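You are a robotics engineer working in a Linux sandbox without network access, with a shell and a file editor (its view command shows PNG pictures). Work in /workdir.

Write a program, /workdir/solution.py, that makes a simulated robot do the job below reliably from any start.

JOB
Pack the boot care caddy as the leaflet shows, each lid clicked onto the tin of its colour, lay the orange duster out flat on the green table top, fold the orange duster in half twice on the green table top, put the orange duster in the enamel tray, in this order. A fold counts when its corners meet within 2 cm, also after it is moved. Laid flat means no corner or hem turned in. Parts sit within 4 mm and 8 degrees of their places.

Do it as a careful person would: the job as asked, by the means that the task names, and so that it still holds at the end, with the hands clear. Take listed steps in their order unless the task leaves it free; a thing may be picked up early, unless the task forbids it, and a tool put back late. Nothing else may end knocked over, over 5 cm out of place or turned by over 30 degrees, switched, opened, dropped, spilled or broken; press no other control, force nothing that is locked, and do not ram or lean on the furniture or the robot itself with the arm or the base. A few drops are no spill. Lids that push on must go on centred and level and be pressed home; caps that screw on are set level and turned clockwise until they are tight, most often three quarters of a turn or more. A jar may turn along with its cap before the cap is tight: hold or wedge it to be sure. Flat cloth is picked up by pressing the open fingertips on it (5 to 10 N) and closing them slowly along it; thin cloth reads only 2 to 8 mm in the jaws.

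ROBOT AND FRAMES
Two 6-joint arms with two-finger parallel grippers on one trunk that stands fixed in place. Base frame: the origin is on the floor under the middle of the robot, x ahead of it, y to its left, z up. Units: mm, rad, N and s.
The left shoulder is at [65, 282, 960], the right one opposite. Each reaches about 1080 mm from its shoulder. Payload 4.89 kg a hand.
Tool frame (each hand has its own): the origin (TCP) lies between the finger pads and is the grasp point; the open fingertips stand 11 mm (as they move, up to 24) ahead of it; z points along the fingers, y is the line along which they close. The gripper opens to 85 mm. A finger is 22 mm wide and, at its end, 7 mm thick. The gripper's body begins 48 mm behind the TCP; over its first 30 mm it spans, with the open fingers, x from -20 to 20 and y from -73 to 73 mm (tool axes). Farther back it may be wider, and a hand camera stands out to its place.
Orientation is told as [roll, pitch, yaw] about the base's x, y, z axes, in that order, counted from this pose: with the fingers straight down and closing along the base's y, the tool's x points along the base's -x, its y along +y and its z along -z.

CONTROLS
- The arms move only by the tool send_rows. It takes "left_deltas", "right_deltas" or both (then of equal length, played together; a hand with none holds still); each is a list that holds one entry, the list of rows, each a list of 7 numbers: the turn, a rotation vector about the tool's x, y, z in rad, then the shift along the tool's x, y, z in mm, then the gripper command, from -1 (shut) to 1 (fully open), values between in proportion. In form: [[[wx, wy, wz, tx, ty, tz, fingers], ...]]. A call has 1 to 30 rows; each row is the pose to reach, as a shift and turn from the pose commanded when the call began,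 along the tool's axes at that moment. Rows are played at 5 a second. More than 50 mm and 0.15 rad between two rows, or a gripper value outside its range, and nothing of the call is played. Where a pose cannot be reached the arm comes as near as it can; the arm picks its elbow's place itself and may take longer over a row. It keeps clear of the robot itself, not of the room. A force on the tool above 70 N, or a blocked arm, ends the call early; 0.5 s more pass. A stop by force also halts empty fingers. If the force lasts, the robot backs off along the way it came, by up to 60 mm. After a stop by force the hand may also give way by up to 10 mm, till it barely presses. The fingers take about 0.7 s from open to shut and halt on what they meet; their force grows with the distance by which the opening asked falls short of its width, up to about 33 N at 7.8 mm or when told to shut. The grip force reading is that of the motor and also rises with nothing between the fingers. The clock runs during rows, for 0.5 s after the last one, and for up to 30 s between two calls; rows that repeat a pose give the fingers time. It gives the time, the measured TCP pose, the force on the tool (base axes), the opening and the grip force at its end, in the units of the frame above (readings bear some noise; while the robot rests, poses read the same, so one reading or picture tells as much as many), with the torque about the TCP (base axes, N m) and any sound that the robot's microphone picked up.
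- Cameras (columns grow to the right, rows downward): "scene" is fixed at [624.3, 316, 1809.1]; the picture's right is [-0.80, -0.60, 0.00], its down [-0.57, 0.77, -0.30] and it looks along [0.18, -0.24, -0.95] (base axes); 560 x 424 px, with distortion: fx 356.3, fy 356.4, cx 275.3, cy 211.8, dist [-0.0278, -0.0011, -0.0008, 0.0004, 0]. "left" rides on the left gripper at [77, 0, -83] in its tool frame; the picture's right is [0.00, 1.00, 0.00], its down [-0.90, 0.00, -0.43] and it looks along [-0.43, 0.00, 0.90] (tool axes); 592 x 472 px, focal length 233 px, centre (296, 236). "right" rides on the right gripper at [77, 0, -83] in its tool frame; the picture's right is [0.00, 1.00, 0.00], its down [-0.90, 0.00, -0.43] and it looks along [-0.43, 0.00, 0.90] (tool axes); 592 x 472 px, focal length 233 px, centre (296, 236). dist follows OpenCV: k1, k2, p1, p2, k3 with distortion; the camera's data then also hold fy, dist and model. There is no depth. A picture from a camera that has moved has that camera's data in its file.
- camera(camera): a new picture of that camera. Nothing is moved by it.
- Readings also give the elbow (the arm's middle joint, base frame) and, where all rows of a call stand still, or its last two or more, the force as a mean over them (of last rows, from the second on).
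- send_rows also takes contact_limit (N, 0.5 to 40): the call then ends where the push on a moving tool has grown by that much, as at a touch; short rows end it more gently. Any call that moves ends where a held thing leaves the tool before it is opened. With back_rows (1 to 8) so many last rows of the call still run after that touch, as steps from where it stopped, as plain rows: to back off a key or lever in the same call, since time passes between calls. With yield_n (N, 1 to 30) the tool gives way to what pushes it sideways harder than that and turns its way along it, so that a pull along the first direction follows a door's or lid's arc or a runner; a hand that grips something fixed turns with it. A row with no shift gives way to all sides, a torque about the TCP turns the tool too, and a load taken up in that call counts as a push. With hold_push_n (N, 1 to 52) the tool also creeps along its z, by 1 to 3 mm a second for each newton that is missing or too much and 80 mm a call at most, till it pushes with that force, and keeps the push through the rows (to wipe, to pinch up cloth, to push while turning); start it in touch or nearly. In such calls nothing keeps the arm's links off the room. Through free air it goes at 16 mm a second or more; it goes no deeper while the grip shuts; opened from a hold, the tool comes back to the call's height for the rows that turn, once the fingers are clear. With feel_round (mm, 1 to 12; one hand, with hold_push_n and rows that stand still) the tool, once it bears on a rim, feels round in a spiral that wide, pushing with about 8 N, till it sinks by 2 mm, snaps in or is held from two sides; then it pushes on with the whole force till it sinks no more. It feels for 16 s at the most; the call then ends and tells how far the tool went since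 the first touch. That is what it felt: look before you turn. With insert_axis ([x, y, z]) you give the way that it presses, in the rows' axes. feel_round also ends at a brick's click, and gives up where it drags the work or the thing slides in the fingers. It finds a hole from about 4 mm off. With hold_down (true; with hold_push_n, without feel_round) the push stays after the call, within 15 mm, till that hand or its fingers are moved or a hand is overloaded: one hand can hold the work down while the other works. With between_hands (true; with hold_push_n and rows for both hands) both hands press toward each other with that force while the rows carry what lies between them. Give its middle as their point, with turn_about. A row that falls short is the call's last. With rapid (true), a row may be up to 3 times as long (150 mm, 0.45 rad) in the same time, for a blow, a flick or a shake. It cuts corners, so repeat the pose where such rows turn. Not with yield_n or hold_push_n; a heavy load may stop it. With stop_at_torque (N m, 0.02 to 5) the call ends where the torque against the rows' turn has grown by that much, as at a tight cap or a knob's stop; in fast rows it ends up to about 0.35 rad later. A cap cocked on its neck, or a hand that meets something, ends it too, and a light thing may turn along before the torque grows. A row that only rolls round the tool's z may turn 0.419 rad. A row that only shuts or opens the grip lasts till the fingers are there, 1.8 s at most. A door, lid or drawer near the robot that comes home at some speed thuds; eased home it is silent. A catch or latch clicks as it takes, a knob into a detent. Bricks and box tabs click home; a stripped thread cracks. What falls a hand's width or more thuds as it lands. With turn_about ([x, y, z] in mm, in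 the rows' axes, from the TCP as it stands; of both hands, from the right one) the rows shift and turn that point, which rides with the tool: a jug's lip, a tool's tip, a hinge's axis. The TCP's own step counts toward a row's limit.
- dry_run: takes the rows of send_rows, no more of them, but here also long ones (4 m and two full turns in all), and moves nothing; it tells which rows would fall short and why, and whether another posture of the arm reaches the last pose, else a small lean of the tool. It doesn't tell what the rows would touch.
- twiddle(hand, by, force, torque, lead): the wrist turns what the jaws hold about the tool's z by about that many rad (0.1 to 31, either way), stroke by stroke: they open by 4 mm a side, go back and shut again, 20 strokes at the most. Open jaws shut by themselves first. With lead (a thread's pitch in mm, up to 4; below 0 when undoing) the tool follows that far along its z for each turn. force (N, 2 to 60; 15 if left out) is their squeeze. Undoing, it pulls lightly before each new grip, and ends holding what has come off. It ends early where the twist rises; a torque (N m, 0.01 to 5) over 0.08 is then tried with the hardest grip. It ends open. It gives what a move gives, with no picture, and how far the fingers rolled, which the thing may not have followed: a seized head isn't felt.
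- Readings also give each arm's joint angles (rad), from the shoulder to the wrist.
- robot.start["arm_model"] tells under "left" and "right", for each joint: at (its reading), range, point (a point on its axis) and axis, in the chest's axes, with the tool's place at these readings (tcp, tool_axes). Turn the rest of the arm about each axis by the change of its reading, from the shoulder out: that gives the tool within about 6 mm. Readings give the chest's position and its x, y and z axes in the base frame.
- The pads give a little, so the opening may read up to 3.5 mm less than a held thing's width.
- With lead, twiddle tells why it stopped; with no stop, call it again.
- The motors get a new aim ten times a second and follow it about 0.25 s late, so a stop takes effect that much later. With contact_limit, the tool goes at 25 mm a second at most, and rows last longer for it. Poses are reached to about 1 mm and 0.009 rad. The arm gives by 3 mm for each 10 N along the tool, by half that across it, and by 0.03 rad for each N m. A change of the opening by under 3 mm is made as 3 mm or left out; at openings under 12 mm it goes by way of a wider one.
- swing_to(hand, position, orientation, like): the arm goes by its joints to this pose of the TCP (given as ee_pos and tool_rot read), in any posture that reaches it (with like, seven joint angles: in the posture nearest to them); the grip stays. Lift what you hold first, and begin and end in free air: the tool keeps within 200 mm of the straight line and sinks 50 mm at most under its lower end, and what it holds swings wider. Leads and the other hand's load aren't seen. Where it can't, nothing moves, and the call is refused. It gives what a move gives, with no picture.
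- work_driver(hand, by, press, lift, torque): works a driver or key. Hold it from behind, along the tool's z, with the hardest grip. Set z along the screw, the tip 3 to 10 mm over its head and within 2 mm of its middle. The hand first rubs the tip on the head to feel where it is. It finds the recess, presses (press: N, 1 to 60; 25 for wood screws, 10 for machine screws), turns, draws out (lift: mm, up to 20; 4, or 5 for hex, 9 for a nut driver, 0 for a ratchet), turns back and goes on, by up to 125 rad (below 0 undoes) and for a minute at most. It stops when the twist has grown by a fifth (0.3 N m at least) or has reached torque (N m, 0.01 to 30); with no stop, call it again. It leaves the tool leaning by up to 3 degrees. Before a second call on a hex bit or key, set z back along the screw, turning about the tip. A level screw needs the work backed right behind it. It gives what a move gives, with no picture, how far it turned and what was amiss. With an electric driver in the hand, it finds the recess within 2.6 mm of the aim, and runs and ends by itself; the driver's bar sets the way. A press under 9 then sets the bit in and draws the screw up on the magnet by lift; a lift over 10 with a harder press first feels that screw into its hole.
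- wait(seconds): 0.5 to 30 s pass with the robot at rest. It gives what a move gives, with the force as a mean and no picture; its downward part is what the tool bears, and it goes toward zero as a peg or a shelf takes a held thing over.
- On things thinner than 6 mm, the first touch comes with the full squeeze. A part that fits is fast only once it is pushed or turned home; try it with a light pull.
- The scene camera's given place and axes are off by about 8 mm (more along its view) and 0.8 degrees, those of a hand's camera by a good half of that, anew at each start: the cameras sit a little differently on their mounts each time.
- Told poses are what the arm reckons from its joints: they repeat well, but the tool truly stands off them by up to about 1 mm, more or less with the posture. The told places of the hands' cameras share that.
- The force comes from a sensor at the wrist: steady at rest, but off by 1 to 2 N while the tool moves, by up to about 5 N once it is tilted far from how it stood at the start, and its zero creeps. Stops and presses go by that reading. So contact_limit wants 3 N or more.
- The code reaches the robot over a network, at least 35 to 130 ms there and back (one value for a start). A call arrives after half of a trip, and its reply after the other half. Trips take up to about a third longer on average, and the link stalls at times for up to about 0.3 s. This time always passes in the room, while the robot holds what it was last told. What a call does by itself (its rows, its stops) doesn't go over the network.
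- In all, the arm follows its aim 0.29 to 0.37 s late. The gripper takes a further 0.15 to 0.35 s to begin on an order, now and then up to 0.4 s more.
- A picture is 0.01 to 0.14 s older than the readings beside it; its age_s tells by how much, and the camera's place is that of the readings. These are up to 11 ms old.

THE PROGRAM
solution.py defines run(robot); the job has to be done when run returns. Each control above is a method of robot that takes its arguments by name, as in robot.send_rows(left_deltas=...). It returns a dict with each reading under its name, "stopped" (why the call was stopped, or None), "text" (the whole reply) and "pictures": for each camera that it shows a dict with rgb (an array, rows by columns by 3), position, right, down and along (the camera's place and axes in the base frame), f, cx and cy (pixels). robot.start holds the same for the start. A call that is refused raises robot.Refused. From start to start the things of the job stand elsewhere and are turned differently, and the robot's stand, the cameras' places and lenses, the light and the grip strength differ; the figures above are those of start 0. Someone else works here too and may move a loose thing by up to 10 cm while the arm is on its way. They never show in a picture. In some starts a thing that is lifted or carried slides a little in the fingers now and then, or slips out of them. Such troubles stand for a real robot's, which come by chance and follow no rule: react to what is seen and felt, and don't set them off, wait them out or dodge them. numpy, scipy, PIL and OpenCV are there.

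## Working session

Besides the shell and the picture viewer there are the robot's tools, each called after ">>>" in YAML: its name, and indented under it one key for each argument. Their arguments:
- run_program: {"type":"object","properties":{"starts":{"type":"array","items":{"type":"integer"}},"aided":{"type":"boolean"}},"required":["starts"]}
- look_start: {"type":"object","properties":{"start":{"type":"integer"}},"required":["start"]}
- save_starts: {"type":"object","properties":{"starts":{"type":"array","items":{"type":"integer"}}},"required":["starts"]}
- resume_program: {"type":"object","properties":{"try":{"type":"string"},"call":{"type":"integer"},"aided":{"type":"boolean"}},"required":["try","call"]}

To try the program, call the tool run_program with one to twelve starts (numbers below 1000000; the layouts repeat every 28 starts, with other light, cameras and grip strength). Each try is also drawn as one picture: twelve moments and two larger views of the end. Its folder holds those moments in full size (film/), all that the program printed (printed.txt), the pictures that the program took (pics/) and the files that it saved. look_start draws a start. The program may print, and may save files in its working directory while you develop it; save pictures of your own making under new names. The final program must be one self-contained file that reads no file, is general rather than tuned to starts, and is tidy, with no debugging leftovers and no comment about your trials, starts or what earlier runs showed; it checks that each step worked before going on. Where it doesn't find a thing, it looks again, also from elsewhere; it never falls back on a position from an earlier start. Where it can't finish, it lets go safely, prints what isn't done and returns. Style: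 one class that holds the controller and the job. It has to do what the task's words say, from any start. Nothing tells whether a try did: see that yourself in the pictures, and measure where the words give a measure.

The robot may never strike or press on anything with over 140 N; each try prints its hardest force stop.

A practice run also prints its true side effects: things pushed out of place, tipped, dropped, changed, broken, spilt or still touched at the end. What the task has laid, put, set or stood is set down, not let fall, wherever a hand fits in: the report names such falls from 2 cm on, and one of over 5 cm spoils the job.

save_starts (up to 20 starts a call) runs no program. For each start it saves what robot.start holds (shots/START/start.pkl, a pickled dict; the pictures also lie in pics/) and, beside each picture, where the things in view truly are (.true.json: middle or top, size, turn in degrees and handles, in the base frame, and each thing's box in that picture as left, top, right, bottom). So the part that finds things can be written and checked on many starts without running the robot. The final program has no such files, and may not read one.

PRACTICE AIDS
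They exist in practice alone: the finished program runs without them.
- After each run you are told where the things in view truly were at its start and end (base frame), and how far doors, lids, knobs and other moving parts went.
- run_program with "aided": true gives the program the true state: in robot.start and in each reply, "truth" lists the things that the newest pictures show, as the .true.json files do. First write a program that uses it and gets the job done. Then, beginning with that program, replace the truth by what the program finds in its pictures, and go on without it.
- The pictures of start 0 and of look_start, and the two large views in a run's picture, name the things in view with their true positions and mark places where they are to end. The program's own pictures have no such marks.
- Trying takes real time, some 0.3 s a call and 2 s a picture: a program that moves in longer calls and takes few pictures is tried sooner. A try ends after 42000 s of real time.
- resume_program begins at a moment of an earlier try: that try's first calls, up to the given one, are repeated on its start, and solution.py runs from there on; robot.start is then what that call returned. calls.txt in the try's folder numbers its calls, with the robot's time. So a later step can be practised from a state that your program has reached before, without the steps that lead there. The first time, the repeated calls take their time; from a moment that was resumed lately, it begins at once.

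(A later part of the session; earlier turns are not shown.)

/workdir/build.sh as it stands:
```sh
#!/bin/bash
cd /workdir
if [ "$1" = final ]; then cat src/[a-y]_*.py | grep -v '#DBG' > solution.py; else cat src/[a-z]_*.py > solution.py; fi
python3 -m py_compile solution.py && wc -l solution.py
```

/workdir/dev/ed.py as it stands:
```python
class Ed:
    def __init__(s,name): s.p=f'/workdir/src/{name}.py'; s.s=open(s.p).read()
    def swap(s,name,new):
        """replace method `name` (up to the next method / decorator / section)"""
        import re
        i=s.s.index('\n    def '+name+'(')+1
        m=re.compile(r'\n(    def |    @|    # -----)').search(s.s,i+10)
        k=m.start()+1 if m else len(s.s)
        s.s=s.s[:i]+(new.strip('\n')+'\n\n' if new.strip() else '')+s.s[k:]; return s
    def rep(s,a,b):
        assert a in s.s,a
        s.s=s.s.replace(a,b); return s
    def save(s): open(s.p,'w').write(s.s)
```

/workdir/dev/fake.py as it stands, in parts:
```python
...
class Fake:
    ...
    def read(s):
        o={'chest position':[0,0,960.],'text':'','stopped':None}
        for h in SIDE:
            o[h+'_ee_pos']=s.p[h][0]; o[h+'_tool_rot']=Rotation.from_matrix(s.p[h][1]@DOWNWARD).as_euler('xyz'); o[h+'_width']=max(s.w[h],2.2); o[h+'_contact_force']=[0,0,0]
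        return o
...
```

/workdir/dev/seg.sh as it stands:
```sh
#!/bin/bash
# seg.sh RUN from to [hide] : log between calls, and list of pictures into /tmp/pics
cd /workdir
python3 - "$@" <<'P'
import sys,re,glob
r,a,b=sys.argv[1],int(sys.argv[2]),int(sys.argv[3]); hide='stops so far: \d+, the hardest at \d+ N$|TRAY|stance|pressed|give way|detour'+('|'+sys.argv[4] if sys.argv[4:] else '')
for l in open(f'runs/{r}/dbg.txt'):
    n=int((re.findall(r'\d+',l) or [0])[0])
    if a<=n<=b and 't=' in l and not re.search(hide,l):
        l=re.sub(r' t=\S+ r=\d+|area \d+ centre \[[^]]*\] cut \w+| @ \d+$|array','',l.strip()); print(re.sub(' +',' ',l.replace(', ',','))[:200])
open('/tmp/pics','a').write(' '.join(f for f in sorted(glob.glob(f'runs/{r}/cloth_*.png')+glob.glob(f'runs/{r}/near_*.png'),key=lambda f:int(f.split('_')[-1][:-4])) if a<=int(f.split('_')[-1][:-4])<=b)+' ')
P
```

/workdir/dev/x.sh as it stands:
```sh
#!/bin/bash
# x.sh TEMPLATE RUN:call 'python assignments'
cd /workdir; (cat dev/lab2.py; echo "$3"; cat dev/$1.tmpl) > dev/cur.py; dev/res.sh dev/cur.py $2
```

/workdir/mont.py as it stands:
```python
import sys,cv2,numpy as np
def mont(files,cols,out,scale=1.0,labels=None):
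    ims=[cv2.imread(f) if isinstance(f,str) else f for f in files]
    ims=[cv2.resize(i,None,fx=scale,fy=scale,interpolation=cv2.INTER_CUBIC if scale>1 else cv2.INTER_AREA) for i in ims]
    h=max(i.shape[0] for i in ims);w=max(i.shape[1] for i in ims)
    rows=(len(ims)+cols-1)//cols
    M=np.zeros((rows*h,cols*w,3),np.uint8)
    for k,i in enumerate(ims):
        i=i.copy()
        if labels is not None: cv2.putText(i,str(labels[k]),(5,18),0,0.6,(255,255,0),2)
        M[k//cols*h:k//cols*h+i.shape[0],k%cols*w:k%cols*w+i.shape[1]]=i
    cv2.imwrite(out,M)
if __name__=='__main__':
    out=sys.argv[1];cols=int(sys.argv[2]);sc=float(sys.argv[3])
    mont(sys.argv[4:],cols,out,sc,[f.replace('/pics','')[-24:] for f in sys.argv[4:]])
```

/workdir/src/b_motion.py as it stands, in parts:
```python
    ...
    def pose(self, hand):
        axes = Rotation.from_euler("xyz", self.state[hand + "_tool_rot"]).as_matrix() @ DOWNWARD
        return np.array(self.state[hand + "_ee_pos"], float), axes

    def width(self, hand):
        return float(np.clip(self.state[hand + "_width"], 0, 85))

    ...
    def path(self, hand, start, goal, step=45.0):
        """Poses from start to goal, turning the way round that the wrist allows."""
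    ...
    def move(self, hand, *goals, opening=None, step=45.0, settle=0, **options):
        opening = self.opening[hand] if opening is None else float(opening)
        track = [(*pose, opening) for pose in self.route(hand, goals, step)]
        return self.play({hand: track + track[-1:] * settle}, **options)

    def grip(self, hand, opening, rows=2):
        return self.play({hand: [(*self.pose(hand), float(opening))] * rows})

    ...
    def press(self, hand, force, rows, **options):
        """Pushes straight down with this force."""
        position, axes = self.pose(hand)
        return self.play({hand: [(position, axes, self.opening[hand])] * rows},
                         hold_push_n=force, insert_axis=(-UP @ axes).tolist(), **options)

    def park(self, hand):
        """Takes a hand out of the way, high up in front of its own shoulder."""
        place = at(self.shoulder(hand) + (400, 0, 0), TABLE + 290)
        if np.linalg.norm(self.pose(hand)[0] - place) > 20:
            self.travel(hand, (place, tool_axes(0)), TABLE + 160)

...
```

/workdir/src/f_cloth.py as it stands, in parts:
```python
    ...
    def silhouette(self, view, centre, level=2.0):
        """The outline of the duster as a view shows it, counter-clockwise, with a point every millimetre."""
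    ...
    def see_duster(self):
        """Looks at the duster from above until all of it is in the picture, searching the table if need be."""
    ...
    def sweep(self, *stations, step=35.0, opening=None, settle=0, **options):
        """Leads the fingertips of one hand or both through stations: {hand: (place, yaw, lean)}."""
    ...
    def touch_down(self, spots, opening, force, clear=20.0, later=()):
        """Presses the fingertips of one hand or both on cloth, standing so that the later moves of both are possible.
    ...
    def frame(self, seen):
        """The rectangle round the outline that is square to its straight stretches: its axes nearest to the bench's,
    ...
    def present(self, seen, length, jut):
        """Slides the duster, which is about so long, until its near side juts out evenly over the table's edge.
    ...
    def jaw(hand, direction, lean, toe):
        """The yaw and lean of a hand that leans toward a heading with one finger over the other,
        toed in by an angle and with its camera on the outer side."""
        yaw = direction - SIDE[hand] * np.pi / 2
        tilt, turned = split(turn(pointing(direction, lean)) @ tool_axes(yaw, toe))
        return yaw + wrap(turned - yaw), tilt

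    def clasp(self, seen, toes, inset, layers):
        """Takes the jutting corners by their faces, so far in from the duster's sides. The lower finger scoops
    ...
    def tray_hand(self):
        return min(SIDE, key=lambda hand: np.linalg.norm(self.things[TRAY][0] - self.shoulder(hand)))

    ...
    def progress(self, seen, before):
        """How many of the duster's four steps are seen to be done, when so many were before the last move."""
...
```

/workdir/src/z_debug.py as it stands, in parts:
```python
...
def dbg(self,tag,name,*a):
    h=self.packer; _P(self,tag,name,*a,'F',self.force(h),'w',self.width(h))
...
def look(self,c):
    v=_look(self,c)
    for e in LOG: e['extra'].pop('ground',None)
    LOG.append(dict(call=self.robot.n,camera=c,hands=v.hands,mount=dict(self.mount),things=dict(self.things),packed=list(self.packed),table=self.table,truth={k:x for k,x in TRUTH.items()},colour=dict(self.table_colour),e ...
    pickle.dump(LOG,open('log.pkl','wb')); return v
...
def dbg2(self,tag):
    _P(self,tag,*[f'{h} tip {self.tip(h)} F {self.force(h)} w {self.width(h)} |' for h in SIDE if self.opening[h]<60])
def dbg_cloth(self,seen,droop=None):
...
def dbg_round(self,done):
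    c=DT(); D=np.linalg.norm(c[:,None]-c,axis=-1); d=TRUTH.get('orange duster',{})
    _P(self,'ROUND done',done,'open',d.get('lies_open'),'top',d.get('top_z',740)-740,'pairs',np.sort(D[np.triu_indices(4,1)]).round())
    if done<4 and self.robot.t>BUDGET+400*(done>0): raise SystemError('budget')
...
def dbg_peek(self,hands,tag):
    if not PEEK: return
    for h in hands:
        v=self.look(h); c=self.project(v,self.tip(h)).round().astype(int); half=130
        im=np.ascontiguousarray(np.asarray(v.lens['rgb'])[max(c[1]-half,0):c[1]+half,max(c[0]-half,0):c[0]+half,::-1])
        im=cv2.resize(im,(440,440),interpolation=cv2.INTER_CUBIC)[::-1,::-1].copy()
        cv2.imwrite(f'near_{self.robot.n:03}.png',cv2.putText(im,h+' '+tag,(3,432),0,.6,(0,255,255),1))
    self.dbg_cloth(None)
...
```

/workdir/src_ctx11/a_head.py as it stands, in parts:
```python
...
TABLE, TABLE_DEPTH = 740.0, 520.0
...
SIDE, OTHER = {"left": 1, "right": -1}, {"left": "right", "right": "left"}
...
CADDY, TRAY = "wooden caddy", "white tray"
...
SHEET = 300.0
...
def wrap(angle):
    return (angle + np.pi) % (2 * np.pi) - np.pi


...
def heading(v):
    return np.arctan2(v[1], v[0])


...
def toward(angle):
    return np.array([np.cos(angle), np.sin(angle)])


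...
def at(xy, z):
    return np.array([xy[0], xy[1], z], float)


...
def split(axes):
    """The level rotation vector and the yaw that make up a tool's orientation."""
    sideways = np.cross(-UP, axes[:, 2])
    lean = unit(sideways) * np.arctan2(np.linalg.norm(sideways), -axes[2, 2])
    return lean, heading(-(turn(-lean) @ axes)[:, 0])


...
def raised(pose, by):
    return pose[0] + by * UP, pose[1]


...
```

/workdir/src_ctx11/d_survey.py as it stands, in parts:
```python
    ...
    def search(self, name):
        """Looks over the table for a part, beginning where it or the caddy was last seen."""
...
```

View /workdir/v/a.png

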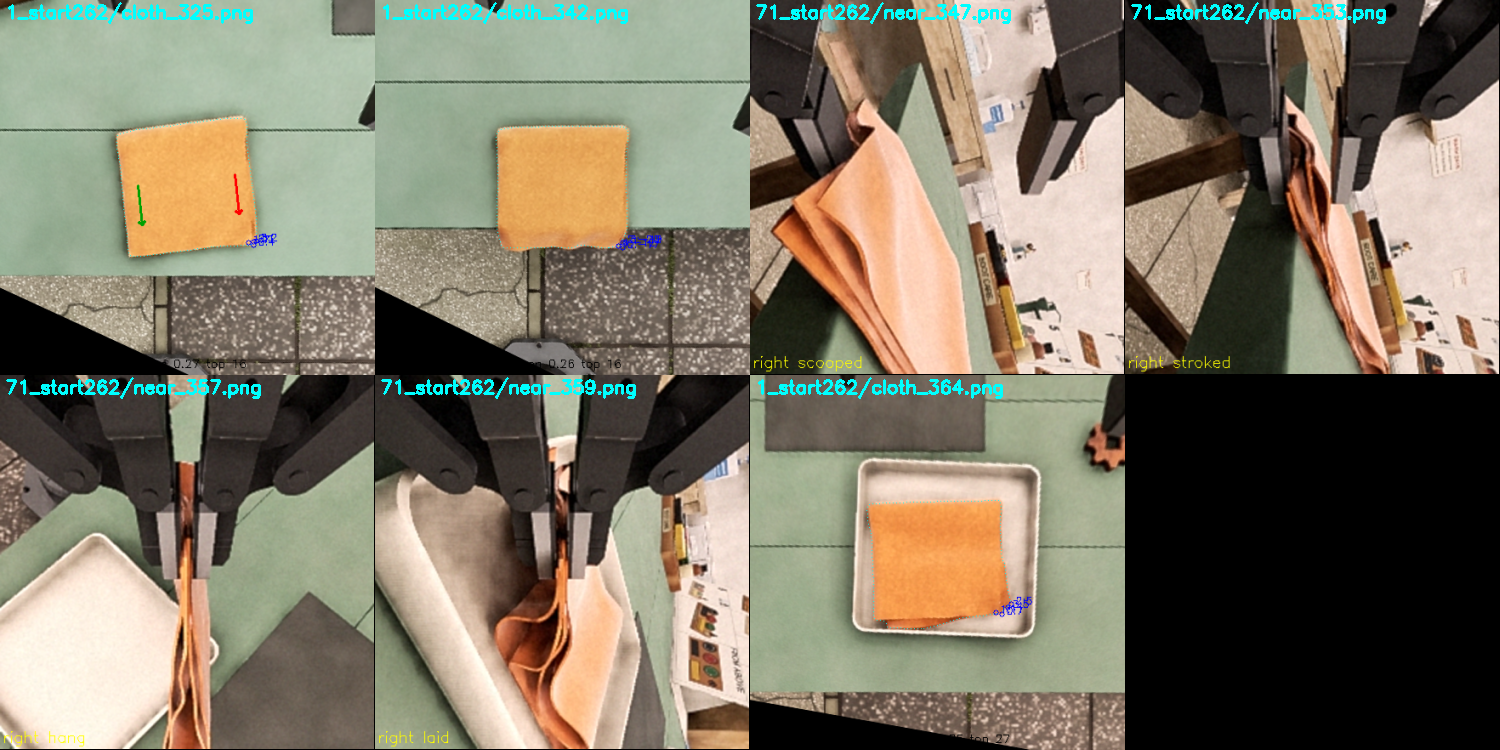

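```bash
cd /workdir; cat > dev/stowsum.py <<'P'
import sys,re,glob,numpy as np
for d in sorted(x for a in sys.argv[1:] for x in glob.glob(f'/workdir/runs/{a}*')):
    L=open(d+'/dbg.txt').read().split('\n'); on=False; out=[]; last=None
    for l in L:
        m=re.search(r'^\s*(\d+) .*CLOTH.* (\[\[.*\]\]) @',l)
        if m:
            c=np.array(eval(m[2]),float); D=np.linalg.norm(c[:,None]-c,axis=-1)
            last=f'{m[1]}:{D.max():.0f}(z{c[:,2].mean()-740:.0f})'
            if on: out.append(last)
        if 'ROUND done 3' in l and not on: on=True; out.append(last)
        if ' stow [' in l: out.append(l.split(' stow ')[1].split(']')[0]+']')
        if 'ROUND done 0' in l: on=False
    if out: print(d.split('/')[-1],*out)
P
python3 dev/stowsum.py 05 06 07
```

```text
058_start205 357:46(z3) 373:47(z3) 389:47(z3) 405:51(z3)
058_start207 444:13(z4) 460:14(z4) 480:21(z8)
059_start205 27:28(z2)
061_start205 42:46(z-3)Traceback (most recent call last):
  File "/workdir/dev/stowsum.py", line 3, in <module>
    L=open(d+'/dbg.txt').read().split('\n'); on=False; out=[]; last=None
      ~~~~^^^^^^^^^^^^^^
FileNotFoundError: [Errno 2] No such file or directory: '/workdir/runs/062_start205/dbg.txt'
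```

```bash
cd /workdir; sed -i "s#glob.glob(f'/workdir/runs/{a}\*'))#glob.glob(f'/workdir/runs/{a}*/dbg.txt'))#; s#open(d+'/dbg.txt')#open(d)#; s#d.split('/')\[-1\]#d.split('/')[-2]#" dev/stowsum.py; python3 dev/stowsum.py 06 07;  rm -f /tmp/pics; dev/seg.sh 071_start264 379 452 'glided|present' 2>/dev/null; python3 mont.py v/a.png 5 0.7 $(cat /tmp/pics)
```

```text
061_start205 42:46(z-3)
063_start205 32:19(z10) 42:19(z8)
064_start205 32:25(z8) 42:32(z-10) 56:21(z35) 61:24(z22)
066_start205 49:9(z8) 62:11(z-6) 67:20(z14) [44.8 56. ] 73:7(z244) 75:7(z38) 80:15(z19)
068_start225 356:32(z6) 373:43(z-18) 378:47(z-4) 387:36(z-20) 398:42(z-6) 407:37(z-20) 418:43(z-7) 427:36(z-20) 438:44(z-8) 447:39(z-19) 464:40(z-18) 469:43(z-7) 478:38(z-11) 489:43(z-7) 498:37(z-11) 515:36(z-35) 520:51(z-13) 529:37(z-34) 546:36(z-20) 551:45(z-6) 560:37(z-19) 571:45(z-8) 580:36(z-20) 597:35(z-36) 602:54(z-20) 611:37(z-34) 628:37(z-20) 633:43(z-7) [44.8 43.7] 639:249(z179) 641:184(z33) 646:185(z10)
068_start229 430:9(z3) 447:16(z-5) 452:28(z11) [44.8 29.7] 458:36(z236) 460:38(z46) 466:27(z12)
068_start247 370:15(z4) 387:15(z-4) 392:16(z8) [44.8 40. ] 398:19(z238) 400:20(z46) 406:13(z8)
070_start225 90:9(z4) 103:20(z-17) 108:12(z-6) 113:11(z-3) 115:9(z8) [44.8 43.6] 119:5(z248) 121:4(z52) 126:13(z8)
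071_start255 374:9(z3) 391:13(z-4) 396:11(z1) 402:10(z10) [44.8 39.5] 405:9(z239) 407:10(z48) 413:8(z7)
071_start258 389:12(z5) 406:15(z-15) 411:10(z-0) 417:14(z11) [45.  30.5] 421:10(z242) 423:9(z49) 428:13(z9)
071_start260 317:14(z6) 334:18(z-11) 339:18(z-1) 345:15(z10) [45.  40.2] 348:10(z241) 350:9(z49) 356:16(z9)
071_start262 325:10(z4) 342:11(z-17) 347:13(z-1) 353:13(z8) [44.9 42.7] 357:10(z244) 359:10(z50) 364:21(z7)
071_start264 379:13(z4) 396:13(z-10) 401:13(z1) 407:13(z11) 413:12(z-14) 430:10(z-26) 435:28(z0) 441:6(z7) [44.8 55.2] 444:38(z258) 446:40(z48) 452:21(z5)
071_start266 553:17(z4) 570:22(z-8) 575:18(z0) 581:16(z9) 587:21(z-9) 604:29(z-20) 609:18(z6) 615:30(z4) 621:16(z-5) 638:29(z-27) 643:23(z6) 649:31(z9) [44.8 30.5] 652:29(z258) 654:28(z46) 660:29(z23)
071_start269 432:20(z4) 449:21(z-14) 454:21(z-2) 460:21(z8) [45.1 42.1] 463:20(z240) 465:20(z49) 470:26(z7)
379 CLOTH open 0.27 top 766.0 [[636,-77,743],[631,-68,744],[631,-65,746],[636,-74,741]]
379 frame 9.3 154 158 area 25.8 fill 0.955 blunt [6.1 4.4 3.8 2.8] [88. 88. 89. 87.] 275
379 ROUND done 3 open 0.27 top 26.0 pairs [ 4. 4. 8. 10. 11. 13.]
396 CLOTH open 0.26 top 766.0 [[570,-64,729],[566,-55,730],[566,-52,732],[569,-60,727]]
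397 clasp {'right': ([580.7,-51. ])} {'right': 1.25} 44
401 CLOTH None open 0.26 top 766.0 [[565,-63,739],[562,-54,743],[562,-52,745],[565,-60,738]]
407 CLOTH None open 0.26 top 766.0 [[565,-63,751],[562,-53,753],[562,-51,754],[567,-61,747]]
408 clasped right tip [580.7 -51.7 743.3] F [2.3 6.1 4.4] w 3.6 |
410 TROUBLE the duster's corners were not caught 0 ['finish_duster','stow','clasp']
413 CLOTH open 0.25 top 765.0 [[569,-65,727],[566,-56,727],[565,-54,728],[571,-62,724]]
413 frame -0.2 145 157 area 24.4 fill 0.962 blunt [5.9 4. 3.8 3.2] [92. 89. 90. 88.] juts 293
413 ROUND done 3 open 0.25 top 25.0 pairs [ 2. 5. 8. 9. 11. 12.]
430 CLOTH open 0.23 top 765.0 [[568,-64,715],[567,-56,714],[566,-54,716],[573,-60,712]]
431 clasp {'right': ([580.7,-50.8])} {'right': 1.25} 44
435 CLOTH None open 0.25 top 765.0 [[555,-59,740],[555,-54,745],[553,-53,750],[565,-54,725]]
441 CLOTH None open 0.25 top 764.0 [[574,-102,747],[571,-99,748],[572,-101,749],[572,-97,744]]
442 clasped right tip [580.5 -50.7 741.7] F [0.2 5.5 2. ] w 4.4 |
442 stow [44.8 55.2] 0.1826614972239895
444 CLOTH None open 0.11 top 1004.0 [[813,-220,1001],[808,-218,1002],[813,-219,1004],[786,-239,986]]
446 CLOTH None open 0.22 top 799.0 [[696,-385,795],[690,-384,796],[693,-387,798],[688,-373,761]]
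452 CLOTH open 0.23 top 775.0 [[699,-388,745],[695,-387,745],[698,-390,746],[716,-386,745]]
452 frame 32.3 145 167 area 23.2 fill 0.861 blunt [0.2 3.6 3.6 2.6] [121. 93. 86. 126.] 8
452 ROUND done 4 open 0.23 top 35.0 pairs [ 2. 4. 4. 17. 18. 21.]
```

View /workdir/v/a.png

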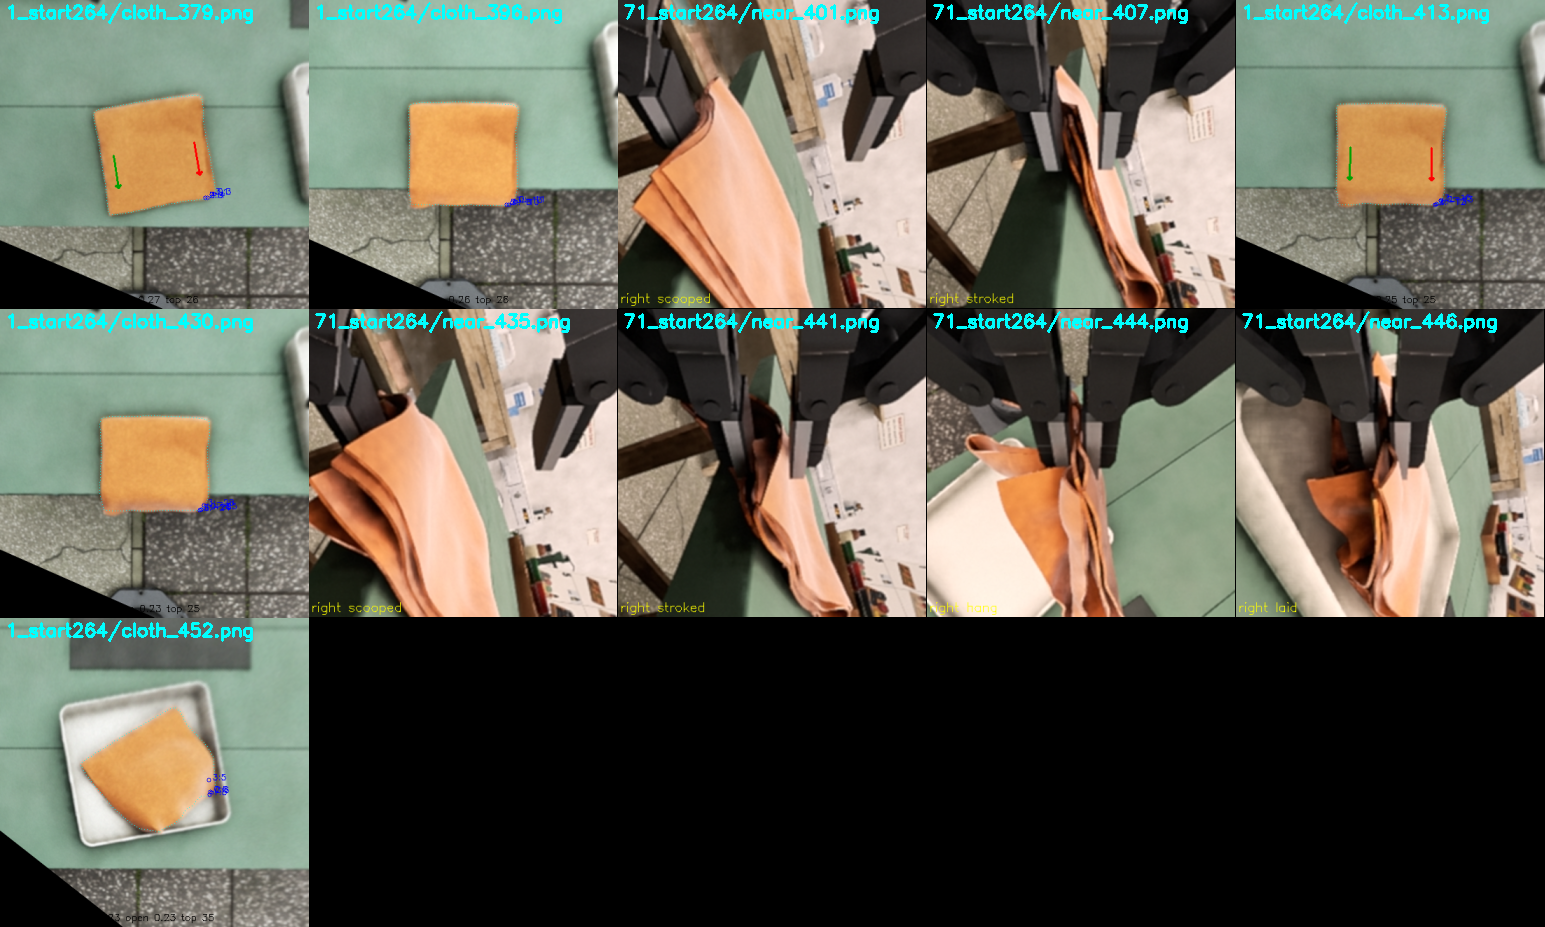

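```bash
cd /workdir; for s in 255 258 260 262 264 266 269; do grep -h "ROUND done [34]" runs/071_start$s/dbg.txt | cut -c1-40 | tr '\n' ' '; echo; done; cat dev/x30.tmpl dev/lab2.py dev/res.sh; nproc
```

```text
374 t=706 r=1975 ROUND done 3 open 0.26  413 t=788 r=2192 ROUND done 4 open 0.23  
389 t=721 r=1836 ROUND done 3 open 0.27  428 t=802 r=2082 ROUND done 4 open 0.27  
317 t=598 r=1433 ROUND done 3 open 0.27  356 t=681 r=1678 ROUND done 4 open 0.27  
325 t=610 r=1443 ROUND done 3 open 0.27  364 t=692 r=1698 ROUND done 4 open 0.25  
379 t=790 r=2121 ROUND done 3 open 0.27  413 t=861 r=2254 ROUND done 3 open 0.25  452 t=947 r=2452 ROUND done 4 open 0.23  
553 t=1197 r=3152 ROUND done 3 open 0.27 587 t=1267 r=3287 ROUND done 3 open 0.26 621 t=1336 r=3410 ROUND done 3 open 0.25 
432 t=889 r=2448 ROUND done 3 open 0.27  470 t=971 r=2649 ROUND done 4 open 0.25  
def experiment(j):
    global BUDGET
    BUDGET=9999; hand='right'; j.pinched={hand:np.pi/2}
    tray,axes=j.things[TRAY]; place=j.tip(hand); diagonal=np.radians(44.8); direction=np.radians(56)
    def stations(origin, direction, *course):
        return [{hand: (at(origin[:2] + along * toward(direction), TABLE + height),
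                        *j.jaw(hand, direction, lean, 0.5 - np.pi / 4))} for along, height, lean in course]
    j.sweep(*stations(place, diagonal, *LIFT),*stations(tray, direction, (100, 225, 0)), step=23, settle=3)
    j.sweep(*stations(tray, direction, *LAY), step=15, settle=2)
    j.dbg_peek([hand], 'laid'); j.dbg2('laid')
    j.pinched.clear(); j.grip(hand, 16, 4); a,h,l=LAY[-1]
    j.sweep(*stations(tray, direction, (a-45*np.sin(l), h+45*np.cos(l), l)), step=9)
    j.sweep(*stations(tray, direction, (-106, 140, 0.4)))
    j.duster = tray[:2]; j.dbg_round(j.progress(j.see_duster(),3))
def snapshot(j,tag,hands=('right',),box=(200,380,206,386)):
    for h in hands:
        v=j.look(h); a,b,c,d=box
        im=cv2.resize(np.ascontiguousarray(np.asarray(v.lens['rgb'])[a:b,c:d,::-1]),(440,440),interpolation=cv2.INTER_CUBIC)
        cv2.imwrite(f'near_{j.robot.n:03}.png',cv2.putText(im,h+' '+tag,(3,432),0,.6,(0,255,255),1))
    d=TRUTH['orange duster']; j.P('SNAP',tag,'open',d['lies_open'],'top',d['top_z']-740,(DT()-(0,0,740)).astype(int).tolist(),'@',d['call'])
def wrapsnap(name,after=True,hands=('right',),box=(170,350,206,386)):
    f=getattr(Job,name)
    def g(s,*a,**k):
        r=f(s,*a,**k); snapshot(s,name,hands,box); return r
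    setattr(Job,name,g)
HANG=False
#!/bin/bash
# res.sh EXPFILE RUN... : solution for resumed tries (state of the last look of each run)
cd /workdir; ./build.sh >/dev/null
X=$1; shift
python3 - "$@" >> solution.py <<'P'
import sys,pickle,base64
S={}
for r in sys.argv[1:]:
    r,_,c=r.partition(':')
    L=pickle.load(open(f'/workdir/runs/{r}/log.pkl','rb')); e=L[-1]
    lines=[l.split() for l in open(f'/workdir/runs/{r}/calls.txt') if l.split() and l.split()[0].isdigit()]
    t=float([l for l in lines if not c or l[0]==c][-1][1])
    S[t]=dict(mount=e['mount'],things=e['things'],packed=e['packed'],table=e['table'],table_colour=e['colour'],calibrated=set(e['mount']),**e.get('extra',{}))
print('STATE=',repr(base64.b64encode(pickle.dumps(S)).decode()))
P
cat $X >> solution.py; python3 -m py_compile solution.py
2
```

```bash
cd /workdir; cat > dev/x32.tmpl <<'P'
def experiment(j):
    global BUDGET
    BUDGET=9999; j.pinched={}; j.duster=j.bench.centre-60*j.bench.ahead
    seen=j.see_duster(); j.dbg_round(3)
    hand,(tray,axes)=j.tray_hand(),j.things[TRAY]
    if CREASE:
        f=j.frame(seen)
        for off in CREASE[2]:
            spot=f.centre+(f.depth/2-CREASE[1])*f.ahead+off*f.aside
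            j.touch_down({j.packer:(spot,f.aside,0.0)},60,6,30); j.press(j.packer,CREASE[0],4); j.dbg2('creased')
            j.move(j.packer,raised(j.pose(j.packer),40))
        seen=j.see_duster(); j.dbg_round(3)
    seen,_=j.present(seen,SHEET/2,31); j.park(OTHER[hand])
    place=j.clasp(seen,{hand:0.5},16,4)[hand]
    diagonal=heading(j.bench.ahead-SIDE[hand]*j.bench.aside)
    direction=min(diagonal+wrap(heading(axes[:,0])+np.arange(1,8,2)*np.pi/4-diagonal),key=lambda d:abs(d-diagonal))
    def stations(origin, direction, *course):
        return [{hand: (at(origin[:2] + along * toward(direction), TABLE + height),
                        *j.jaw(hand, direction, lean, -0.18))} for along, height, lean in course]
    j.sweep(*stations(place, diagonal, (10, 60, 0.8), (60, 150, 0.3), (80, 225, 0)),*stations(tray, direction, (100, 225, 0)), step=23, settle=3)
    j.sweep(*stations(tray, direction, *LAY), step=15, settle=2)
    j.dbg_peek([hand], 'laid'); j.dbg2('laid')
    o=OTHER[hand]
    if SPY:
        v=j.look('scene'); j.dbg_cloth(j.silhouette(v,tray))
    j.pinched.clear(); j.grip(hand, OPEN, 4); j.dbg2('opened')
    j.sweep(*stations(tray, direction, *OUT), step=9); j.dbg_peek([hand], 'out')
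    j.sweep(*stations(tray, direction, (-106, 140, 0.4)),opening=60)
    j.duster = tray[:2]; j.dbg_round(j.progress(j.see_duster(),3))
P
python3 - <<'P'
import sys; sys.path.insert(0,'dev')
from ed import Ed
Ed('f_cloth').rep("layers - 0.3 < self.width(hand)","0.75 * layers < self.width(hand)").save()
P
dev/x.sh x32 "071_start262:325" 'CREASE=(20,9,(-35,35,0)); SPY=0; OPEN=16; OUT=[(-108,58,1.12)]; LAY=[(112,192,0),(78,180,0.35),(23,150,0.8),(-32,95,1.1),(-67,40,1.12)]'
```

```text
(no output)
```

>>> resume_program:
  try: "071_start262"
  call: 325
  aided: true

```text
start 262: the program ran to its end; ended at 709 s after 54 calls; force stops 0; side effects: none; picture: runs/074_start262/film.png
truly, at the start (base frame, mm): boot care caddy middle [947.0, 277.0, 753.0], turned -75.0 degrees; black polish tin middle [709.0, 285.0, 757.0], turned -89.0 degrees; red polish tin middle [791.0, 96.0, 757.0], turned -129.0 degrees; green polish tin middle [743.0, 385.0, 757.0], turned -14.0 degrees; black shoe brush middle [791.0, 244.0, 757.0], turned -78.0 degrees; yellow shoe brush middle [821.0, 374.0, 757.0], turned -93.0 degrees; leather oil bottle middle [639.0, 77.0, 777.0], turned 9.0 degrees; black tin lid middle [686.0, 170.0, 746.0], turned 116.0 degrees; red tin lid middle [651.0, 403.0, 746.0], turned -107.0 degrees; green tin lid middle [610.0, 312.0, 746.0], turned -53.0 degrees; orange duster middle [931.0, -355.0, 761.0], its own corners [[1006.0, -292.0, 746.0], [1015.0, -375.0, 744.0], [841.0, -338.0, 758.0], [913.0, -240.0, 744.0]], 31% lying open; green table top top [850.0, -260.0, 740.0], turned -90.0 degrees; tray top [754.0, -398.0, 744.0], turned -92.0 degrees; enamel tray middle [754.0, -398.0, 752.0], turned -92.0 degrees
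truly, at the end (base frame, mm): boot care caddy middle [947.0, 277.0, 753.0], turned -75.0 degrees; black polish tin middle [944.0, 371.0, 769.0], turned -80.0 degrees; red polish tin middle [963.0, 306.0, 769.0], turned -121.0 degrees; green polish tin middle [980.0, 241.0, 769.0], turned -28.0 degrees; black shoe brush middle [897.0, 325.0, 769.0], turned -75.0 degrees; yellow shoe brush middle [930.0, 206.0, 769.0], turned 105.0 degrees; leather oil bottle middle [995.0, 184.0, 789.0], turned -5.0 degrees; black tin lid middle [944.0, 371.0, 783.0], turned 113.0 degrees; red tin lid middle [963.0, 306.0, 783.0], turned -146.0 degrees; green tin lid middle [980.0, 241.0, 783.0], turned -80.0 degrees; orange duster middle [748.0, -398.0, 748.0], its own corners [[681.0, -470.0, 748.0], [688.0, -466.0, 751.0], [685.0, -477.0, 745.0], [683.0, -476.0, 746.0]], 27% lying open; green table top top [850.0, -260.0, 740.0], turned -90.0 degrees; tray top [755.0, -399.0, 744.0], turned -92.0 degrees; enamel tray middle [755.0, -399.0, 752.0], turned -92.0 degrees; rusty toothed disc middle [880.0, -590.0, 746.0], turned -90.0 degrees; roller wing nut middle [790.0, -725.0, 883.0], turned -90.0 degrees
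```

```bash
cd /workdir; rm -f /tmp/pics; dev/seg.sh 074_start262 0 99 'glided|present' 2>/dev/null; python3 mont.py v/a.png 4 0.8 $(cat /tmp/pics)
```

```text
2 CLOTH open 0.27 top 756.0 [[627,-93,744],[630,-87,747],[631,-93,741],[632,-96,742]]
2 ROUND done 3 open 0.27 top 16.0 pairs [ 3. 5. 6. 7. 9. 10.]
7 creased
[8 t=621.5] stopped in row 1 (left hand): the held thing left the tool; the commanded pose is now the measured one
13 creased
[14 t=630.5] stopped in row 1 (left hand): the held thing left the tool; the commanded pose is now the measured one
19 creased
[20 t=639.3] stopped in row 1 (left hand): the held thing left the tool; the commanded pose is now the measured one
22 CLOTH open 0.27 top 756.0 [[627,-93,744],[632,-87,746],[631,-93,741],[632,-96,742]]
22 ROUND done 3 open 0.27 top 16.0 pairs [ 3. 5. 6. 8. 8. 10.]
32 CLOTH open 0.26 top 754.0 [[567,-83,723],[569,-78,729],[572,-84,720],[573,-86,721]]
33 clasp {'right': ([581.9,-72.8])} {'right': 1.25} 44
37 CLOTH None open 0.26 top 755.0 [[557,-81,744],[563,-78,746],[563,-82,734],[563,-83,735]]
43 CLOTH None open 0.26 top 755.0 [[567,-94,752],[572,-90,752],[575,-97,742],[572,-98,744]]
44 clasped right tip [582.6 -73.2 743.3] F [-1.9 -4.4 6.8] w 4.4 |
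48 CLOTH None open 0.25 top 793.0 [[692,-464,793],[694,-460,792],[700,-467,789],[697,-468,791]]
48 laid right tip [ 704.5 -444. 780.9] F [-2.9 -4.4 -1. ] w 4.4 |
49 opened right tip [ 704.5 -444. 780.9] F [-2.7 -4.4 -1. ] w 16.3 |
51 CLOTH None open 0.27 top 758.0 [[681,-470,748],[688,-466,751],[685,-477,745],[683,-476,746]]
54 CLOTH open 0.27 top 758.0 [[681,-470,748],[688,-466,751],[685,-477,745],[683,-476,746]]
54 frame 4.9 153 158 area 25.4 fill 0.946 blunt [3. 2.2 2.7 6.4] [89. 91. 90. 96.] -6
54 ROUND done 4 open 0.27 top 18.0 pairs [ 2. 7. 9. 9. 12. 13.]
```

View /workdir/v/a.png

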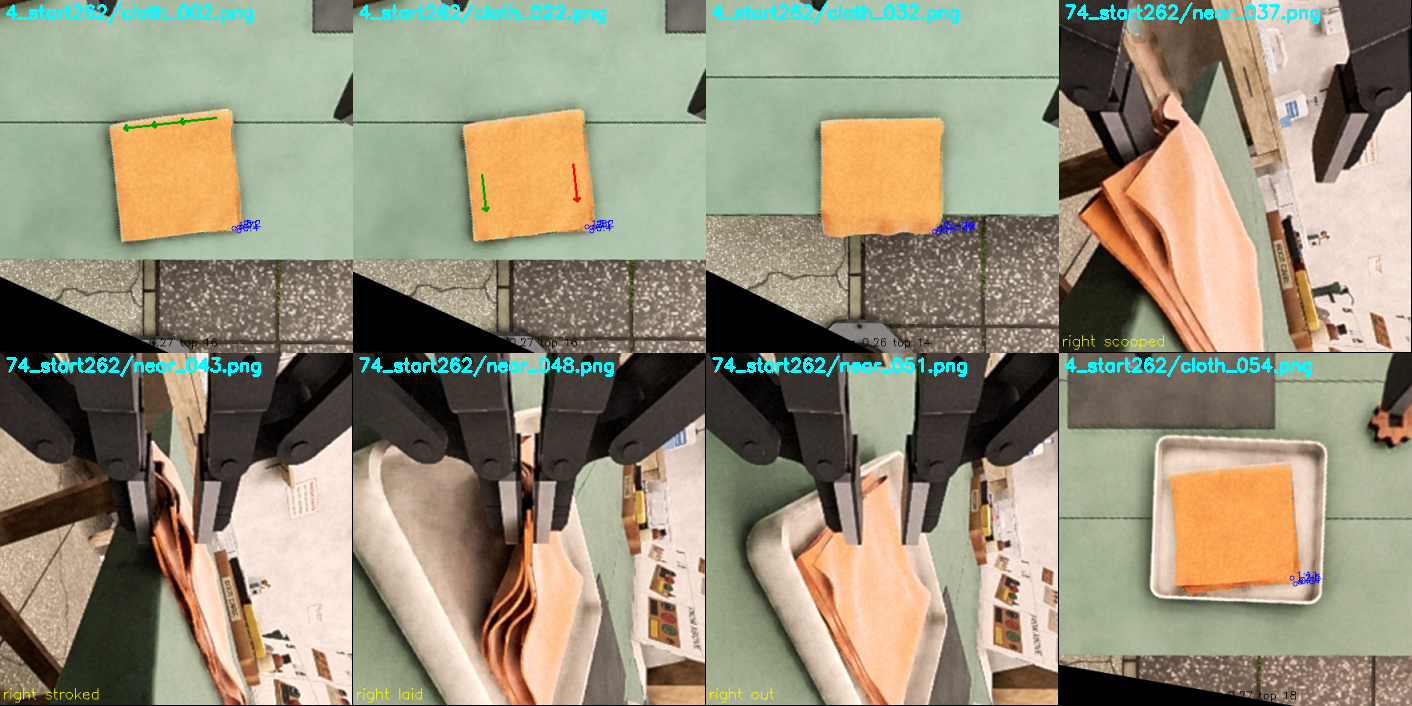

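```bash
cd /workdir; dev/x.sh x32 "071_start262:325" 'CREASE=None; SPY=1; OPEN=14; OUT=[(-88,22,0.8),(-104,50,0.8)]; LAY=[(112,192,0),(78,180,0.35),(23,150,0.8),(-32,95,1.1),(-64,45,1.1),(-72,24,0.8),(-72,17,0.7)]'
```

```text
(no output)
```

>>> resume_program:
  try: "071_start262"
  call: 325
  aided: true

```text
start 262: the program ran to its end; ended at 681 s after 35 calls; force stops 0; side effects: none; picture: runs/075_start262/film.png
truly, at the start (base frame, mm): boot care caddy middle [947.0, 277.0, 753.0], turned -75.0 degrees; black polish tin middle [709.0, 285.0, 757.0], turned -89.0 degrees; red polish tin middle [791.0, 96.0, 757.0], turned -129.0 degrees; green polish tin middle [743.0, 385.0, 757.0], turned -14.0 degrees; black shoe brush middle [791.0, 244.0, 757.0], turned -78.0 degrees; yellow shoe brush middle [821.0, 374.0, 757.0], turned -93.0 degrees; leather oil bottle middle [639.0, 77.0, 777.0], turned 9.0 degrees; black tin lid middle [686.0, 170.0, 746.0], turned 116.0 degrees; red tin lid middle [651.0, 403.0, 746.0], turned -107.0 degrees; green tin lid middle [610.0, 312.0, 746.0], turned -53.0 degrees; orange duster middle [931.0, -355.0, 761.0], its own corners [[1006.0, -292.0, 746.0], [1015.0, -375.0, 744.0], [841.0, -338.0, 758.0], [913.0, -240.0, 744.0]], 31% lying open; green table top top [850.0, -260.0, 740.0], turned -90.0 degrees; tray top [754.0, -398.0, 744.0], turned -92.0 degrees; enamel tray middle [754.0, -398.0, 752.0], turned -92.0 degrees
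truly, at the end (base frame, mm): boot care caddy middle [947.0, 277.0, 753.0], turned -75.0 degrees; black polish tin middle [944.0, 371.0, 769.0], turned -80.0 degrees; red polish tin middle [963.0, 306.0, 769.0], turned -121.0 degrees; green polish tin middle [980.0, 241.0, 769.0], turned -28.0 degrees; black shoe brush middle [897.0, 325.0, 769.0], turned -75.0 degrees; yellow shoe brush middle [930.0, 206.0, 769.0], turned 105.0 degrees; leather oil bottle middle [995.0, 184.0, 789.0], turned -5.0 degrees; black tin lid middle [944.0, 371.0, 783.0], turned 113.0 degrees; red tin lid middle [963.0, 306.0, 783.0], turned -146.0 degrees; green tin lid middle [980.0, 241.0, 783.0], turned -80.0 degrees; orange duster middle [748.0, -396.0, 748.0], its own corners [[686.0, -472.0, 748.0], [689.0, -466.0, 750.0], [689.0, -477.0, 745.0], [686.0, -477.0, 747.0]], 27% lying open; green table top top [850.0, -260.0, 740.0], turned -90.0 degrees; tray top [755.0, -399.0, 744.0], turned -92.0 degrees; enamel tray middle [755.0, -399.0, 752.0], turned -92.0 degrees; rusty toothed disc middle [880.0, -590.0, 746.0], turned -90.0 degrees; roller wing nut middle [790.0, -725.0, 883.0], turned -90.0 degrees
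```

```bash
cd /workdir; rm -f /tmp/pics; dev/seg.sh 075_start262 20 99 'glided|present' 2>/dev/null; python3 mont.py v/a.png 5 0.7 $(cat /tmp/pics)
```

```text
23 CLOTH None open 0.26 top 756.0 [[568,-95,752],[572,-90,753],[575,-97,743],[572,-98,744]]
24 clasped right tip [582.1 -72.9 743.6] F [-1.3 -4.8 7. ] w 4.4 |
28 CLOTH None open 0.26 top 777.0 [[695,-463,777],[695,-460,775],[700,-468,773],[699,-468,776]]
28 laid right tip [ 702.3 -447.5 757.4] F [-1.7 -2.8 1.5] w 4.4 |
29 CLOTH open 0.26 top 777.0 [[695,-463,777],[695,-460,775],[700,-468,773],[699,-468,776]]
30 opened right tip [ 702.1 -447.6 757. ] F [-2.1 -3.2 -0.7] w 14.5 |
32 CLOTH None open 0.27 top 758.0 [[686,-472,748],[689,-466,750],[689,-477,745],[686,-477,747]]
35 CLOTH open 0.27 top 758.0 [[686,-472,748],[689,-466,750],[689,-477,745],[686,-477,747]]
35 frame 7.4 151 157 area 25.1 fill 0.953 blunt [2.9 3.3 2.8 8.2] [89. 87. 86. 84.] -5
35 ROUND done 4 open 0.27 top 18.0 pairs [ 4. 5. 7. 7. 12. 12.]
```

View /workdir/v/a.png

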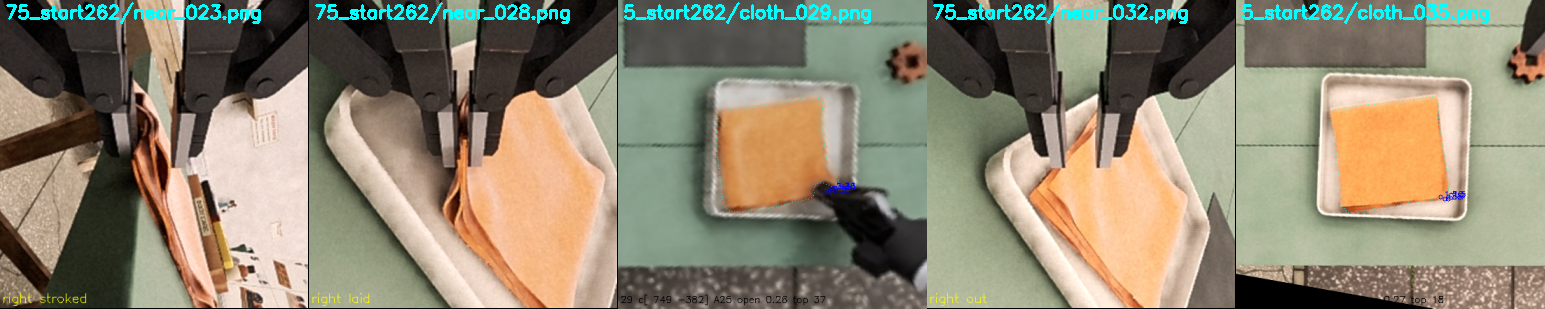

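```bash
cd /workdir; cat > dev/foldsum.py <<'P'
import sys,re,glob,numpy as np,pickle
np.set_printoptions(precision=0,suppress=True,linewidth=200)
for d in sorted(x for a in sys.argv[1:] for x in glob.glob(f'/workdir/runs/{a}*/dbg.txt')):
    L=open(d).read().split('\n'); C=[]; st=None
    for i,l in enumerate(L):
        m=re.search(r'^\s*(\d+) .*CLOTH.* (\[\[.*\]\]) @',l)
        if m: C.append(np.array(eval(m[2]),float))
        if ' shifts ' in l: st=len(C); sh=l.split('shifts')[1].replace('array','').replace(' ','')
        if 'ROUND' in l and st and len(C)>st+1:
            hang,over,end=C[st-1],C[st],C[-1]; held=hang[:,2]>770; st=None
            if held.sum()!=2: continue
            H=np.flatnonzero(held); B=np.flatnonzero(~held)
            if np.linalg.norm(end[H[0]]-end[H[1]])>100:
                H=H[np.argsort(-end[H,1])]; B=B[np.argsort(-end[B,1])]
                print(d.split('/')[-2],l.split()[0],'F1 L',(end[H[0]]-end[B[0]])[:2],'R',(end[H[1]]-end[B[1]])[:2],'lowermoved',(end[B]-hang[B])[:,:2].ravel(),sh)
            else:
                print(d.split('/')[-2],l.split()[0],'F2',(end[H].mean(0)-end[B].mean(0))[:2],'top',(end[H[0]]-end[H[1]])[:2],'bot',(end[B[0]]-end[B[1]])[:2],'lowermoved',(end[B]-hang[B])[:,:2].mean(0),sh)
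P
python3 dev/foldsum.py 070 071 | sort -k3,3 -s; grep -h -B1 "ROUND done 4" runs/071*/dbg.txt | grep frame | cut -c1-60;  for s in 255 258 260 262 264 269; do grep -h "TRAY" runs/071_start$s/dbg.txt | tail -1; done
```

```text
070_start225 41 F1 L [7. 2.] R [ 4. -4.] lowermoved [-1.  0. -1. -1.] [([58.5,2.5]),([66.8,-4.4])]
071_start255 327 F1 L [ 1. -3.] R [ 3. -8.] lowermoved [ 0.  2. -1.  0.] [([68.5,3.7]),([65.3,-4.1])]
071_start258 342 F1 L [-1.  1.] R [4. 0.] lowermoved [ 0.  0. -1.  0.] [([68.3,5.6]),([57.7,-0.5])]
071_start260 270 F1 L [ 3. -4.] R [12. -7.] lowermoved [-2.  1. -1. -1.] [([64.1,5.6]),([73.5,2.1])]
071_start262 278 F1 L [ 7. -1.] R [ 5. -3.] lowermoved [-1.  0. -1.  0.] [([60.7,1.2]),([65.3,-3.3])]
071_start264 332 F1 L [6. 1.] R [9. 0.] lowermoved [-1.  0.  0.  0.] [([63.5,12.5]),([52.2,8.9])]
071_start265 476 F1 L [14. -5.] R [ 9. -5.] lowermoved [-4.  2. -1.  0.] [([52.7,-2.3]),([70.7,2.])]
071_start266 496 F1 L [ 0. -1.] R [13. -5.] lowermoved [-4. -2. -6. -2.] [([73.,-0.5]),([51.6,2.8])]
071_start269 385 F1 L [6. 2.] R [ 4. -1.] lowermoved [0. 0. 0. 0.] [([55.9,-1.4]),([53.3,0.6])]
070_start225 90 F2 [2. 0.] top [-2. -5.] bot [-1.  0.] lowermoved [-0. -2.] [([46.,-6.4]),([62.6,-7.2])]
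071_start255 374 F2 [-2. -6.] top [-4. -1.] bot [ 5. -2.] lowermoved [-0.  0.] [([56.5,0.2]),([64.1,-4.6])]
071_start258 389 F2 [-1.  8.] top [-1.  0.] bot [1. 3.] lowermoved [ 0. -1.] [([49.8,-10.4]),([63.9,-11.4])]
071_start260 317 F2 [2. 3.] top [-5. -3.] bot [-8. 11.] lowermoved [ 4. -4.] [([42.6,-13.4]),([66.9,-7.7])]
071_start262 325 F2 [-3.  4.] top [-3. -6.] bot [-1.  3.] lowermoved [ 1. -3.] [([48.8,-11.6]),([67.1,-8.4])]
071_start264 379 F2 [-5.  9.] top [ 0. -3.] bot [ 0. -3.] lowermoved [ 6. -2.] [([39.9,-15.8]),([71.6,-12.])]
071_start266 553 F2 [ 4. 12.] top [ 4. -3.] bot [ 0. -6.] lowermoved [-2.  0.] [([73.4,-22.1])]
071_start269 432 F2 [-7. 15.] top [-1. -6.] bot [1. 2.] lowermoved [ 2. -2.] [([51.4,-13.]),([72.2,-13.1])]
413 t=788 r=2192 frame -3.2 144 162 area 22.9 fill 0.885 blu
428 t=802 r=2082 frame -6.0 152 158 area 25.7 fill 0.96 blun
356 t=681 r=1678 frame 3.5 156 162 area 26.2 fill 0.934 blun
364 t=692 r=1698 frame 2.4 150 164 area 24.4 fill 0.891 blun
452 t=947 r=2452 frame 32.3 145 167 area 23.2 fill 0.861 blu
470 t=971 r=2649 frame 4.1 153 164 area 24.7 fill 0.882 blun
381 t=720 r=1988 TRAY 0.10 1.00 1.00 [ 716.6 -238.5  740.8] 84 [717.0, -239.0, 752.0] -96.0
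396 t=736 r=1850 TRAY 0.14 1.00 1.00 [ 737.5 -353.3  740.4] 75 [738.0, -353.0, 752.0] -104.0
324 t=612 r=1446 TRAY 0.11 1.00 1.00 [ 721.5 -296.1  740.4] 85 [721.0, -296.0, 752.0] -94.0
332 t=624 r=1457 TRAY 0.12 1.00 1.00 [ 754.5 -398.8  740.6] 88 [755.0, -399.0, 752.0] -92.0
420 t=876 r=2266 TRAY 0.13 1.00 1.00 [ 730.5 -285.8  740.6] 100 [731.0, -286.0, 752.0] -80.0
439 t=904 r=2462 TRAY 0.15 1.00 1.00 [ 754.1 -312.4  740.6] 87 [754.0, -313.0, 752.0] -93.0
```

```bash
cd /workdir; python3 mont.py v/a.png 5 0.7 runs/071_start255/cloth_413.png runs/071_start258/cloth_428.png runs/071_start260/cloth_356.png runs/071_start269/cloth_470.png runs/070_start225/cloth_126.png runs/071_start269/cloth_395.png $(ls runs/071_start269/cloth_4[02]*.png) runs/071_start269/cloth_432.png; dev/seg.sh 071_start269 405 432 'glided|present' 2>/dev/null
```

```text
405 CLOTH open 0.5 top 751.0 [[860,-65,745],[860,-68,741],[569,-63,726],[567,-57,728]]
405 clasp {'left': ([585.3, 69.2]),'right': ([585.4,-48.8])} {'left': 1.25,'right': 1.25} 44
410 CLOTH None open 0.51 top 756.0 [[860,-65,745],[860,-68,741],[564,-62,738],[564,-56,742]]
417 CLOTH None open 0.5 top 753.0 [[860,-65,745],[860,-68,741],[566,-64,748],[565,-57,751]]
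418 clasped left tip [585.6 69.4 741.5] F [ 0.7 0.8 -2.5] w 2.9 | right tip [586.1 -49. 743.3] F [0.9 0.8 7.6] w 2.5 |
422 CLOTH open 0.3 top 823.0 [[636,-80,741],[636,-81,743],[713,-63,822],[714,-57,823]]
423 CLOTH open 0.3 top 823.0 [[636,-80,741],[636,-81,743],[713,-63,822],[714,-57,823]]
423 shifts [([ 51.4,-13. ]),([ 72.2,-13.1])]
426 CLOTH None open 0.26 top 769.0 [[637,-81,741],[637,-82,743],[640,-69,764],[640,-63,765]]
432 CLOTH open 0.27 top 764.0 [[638,-81,741],[637,-83,743],[630,-70,744],[631,-64,747]]
432 frame 5.6 152 160 area 25.5 fill 0.943 blunt [5.3 2.8 2.5 3.8] [89. 91. 93. 87.] 299
432 ROUND done 3 open 0.27 top 24.0 pairs [ 3. 7. 14. 15. 19. 20.]
```

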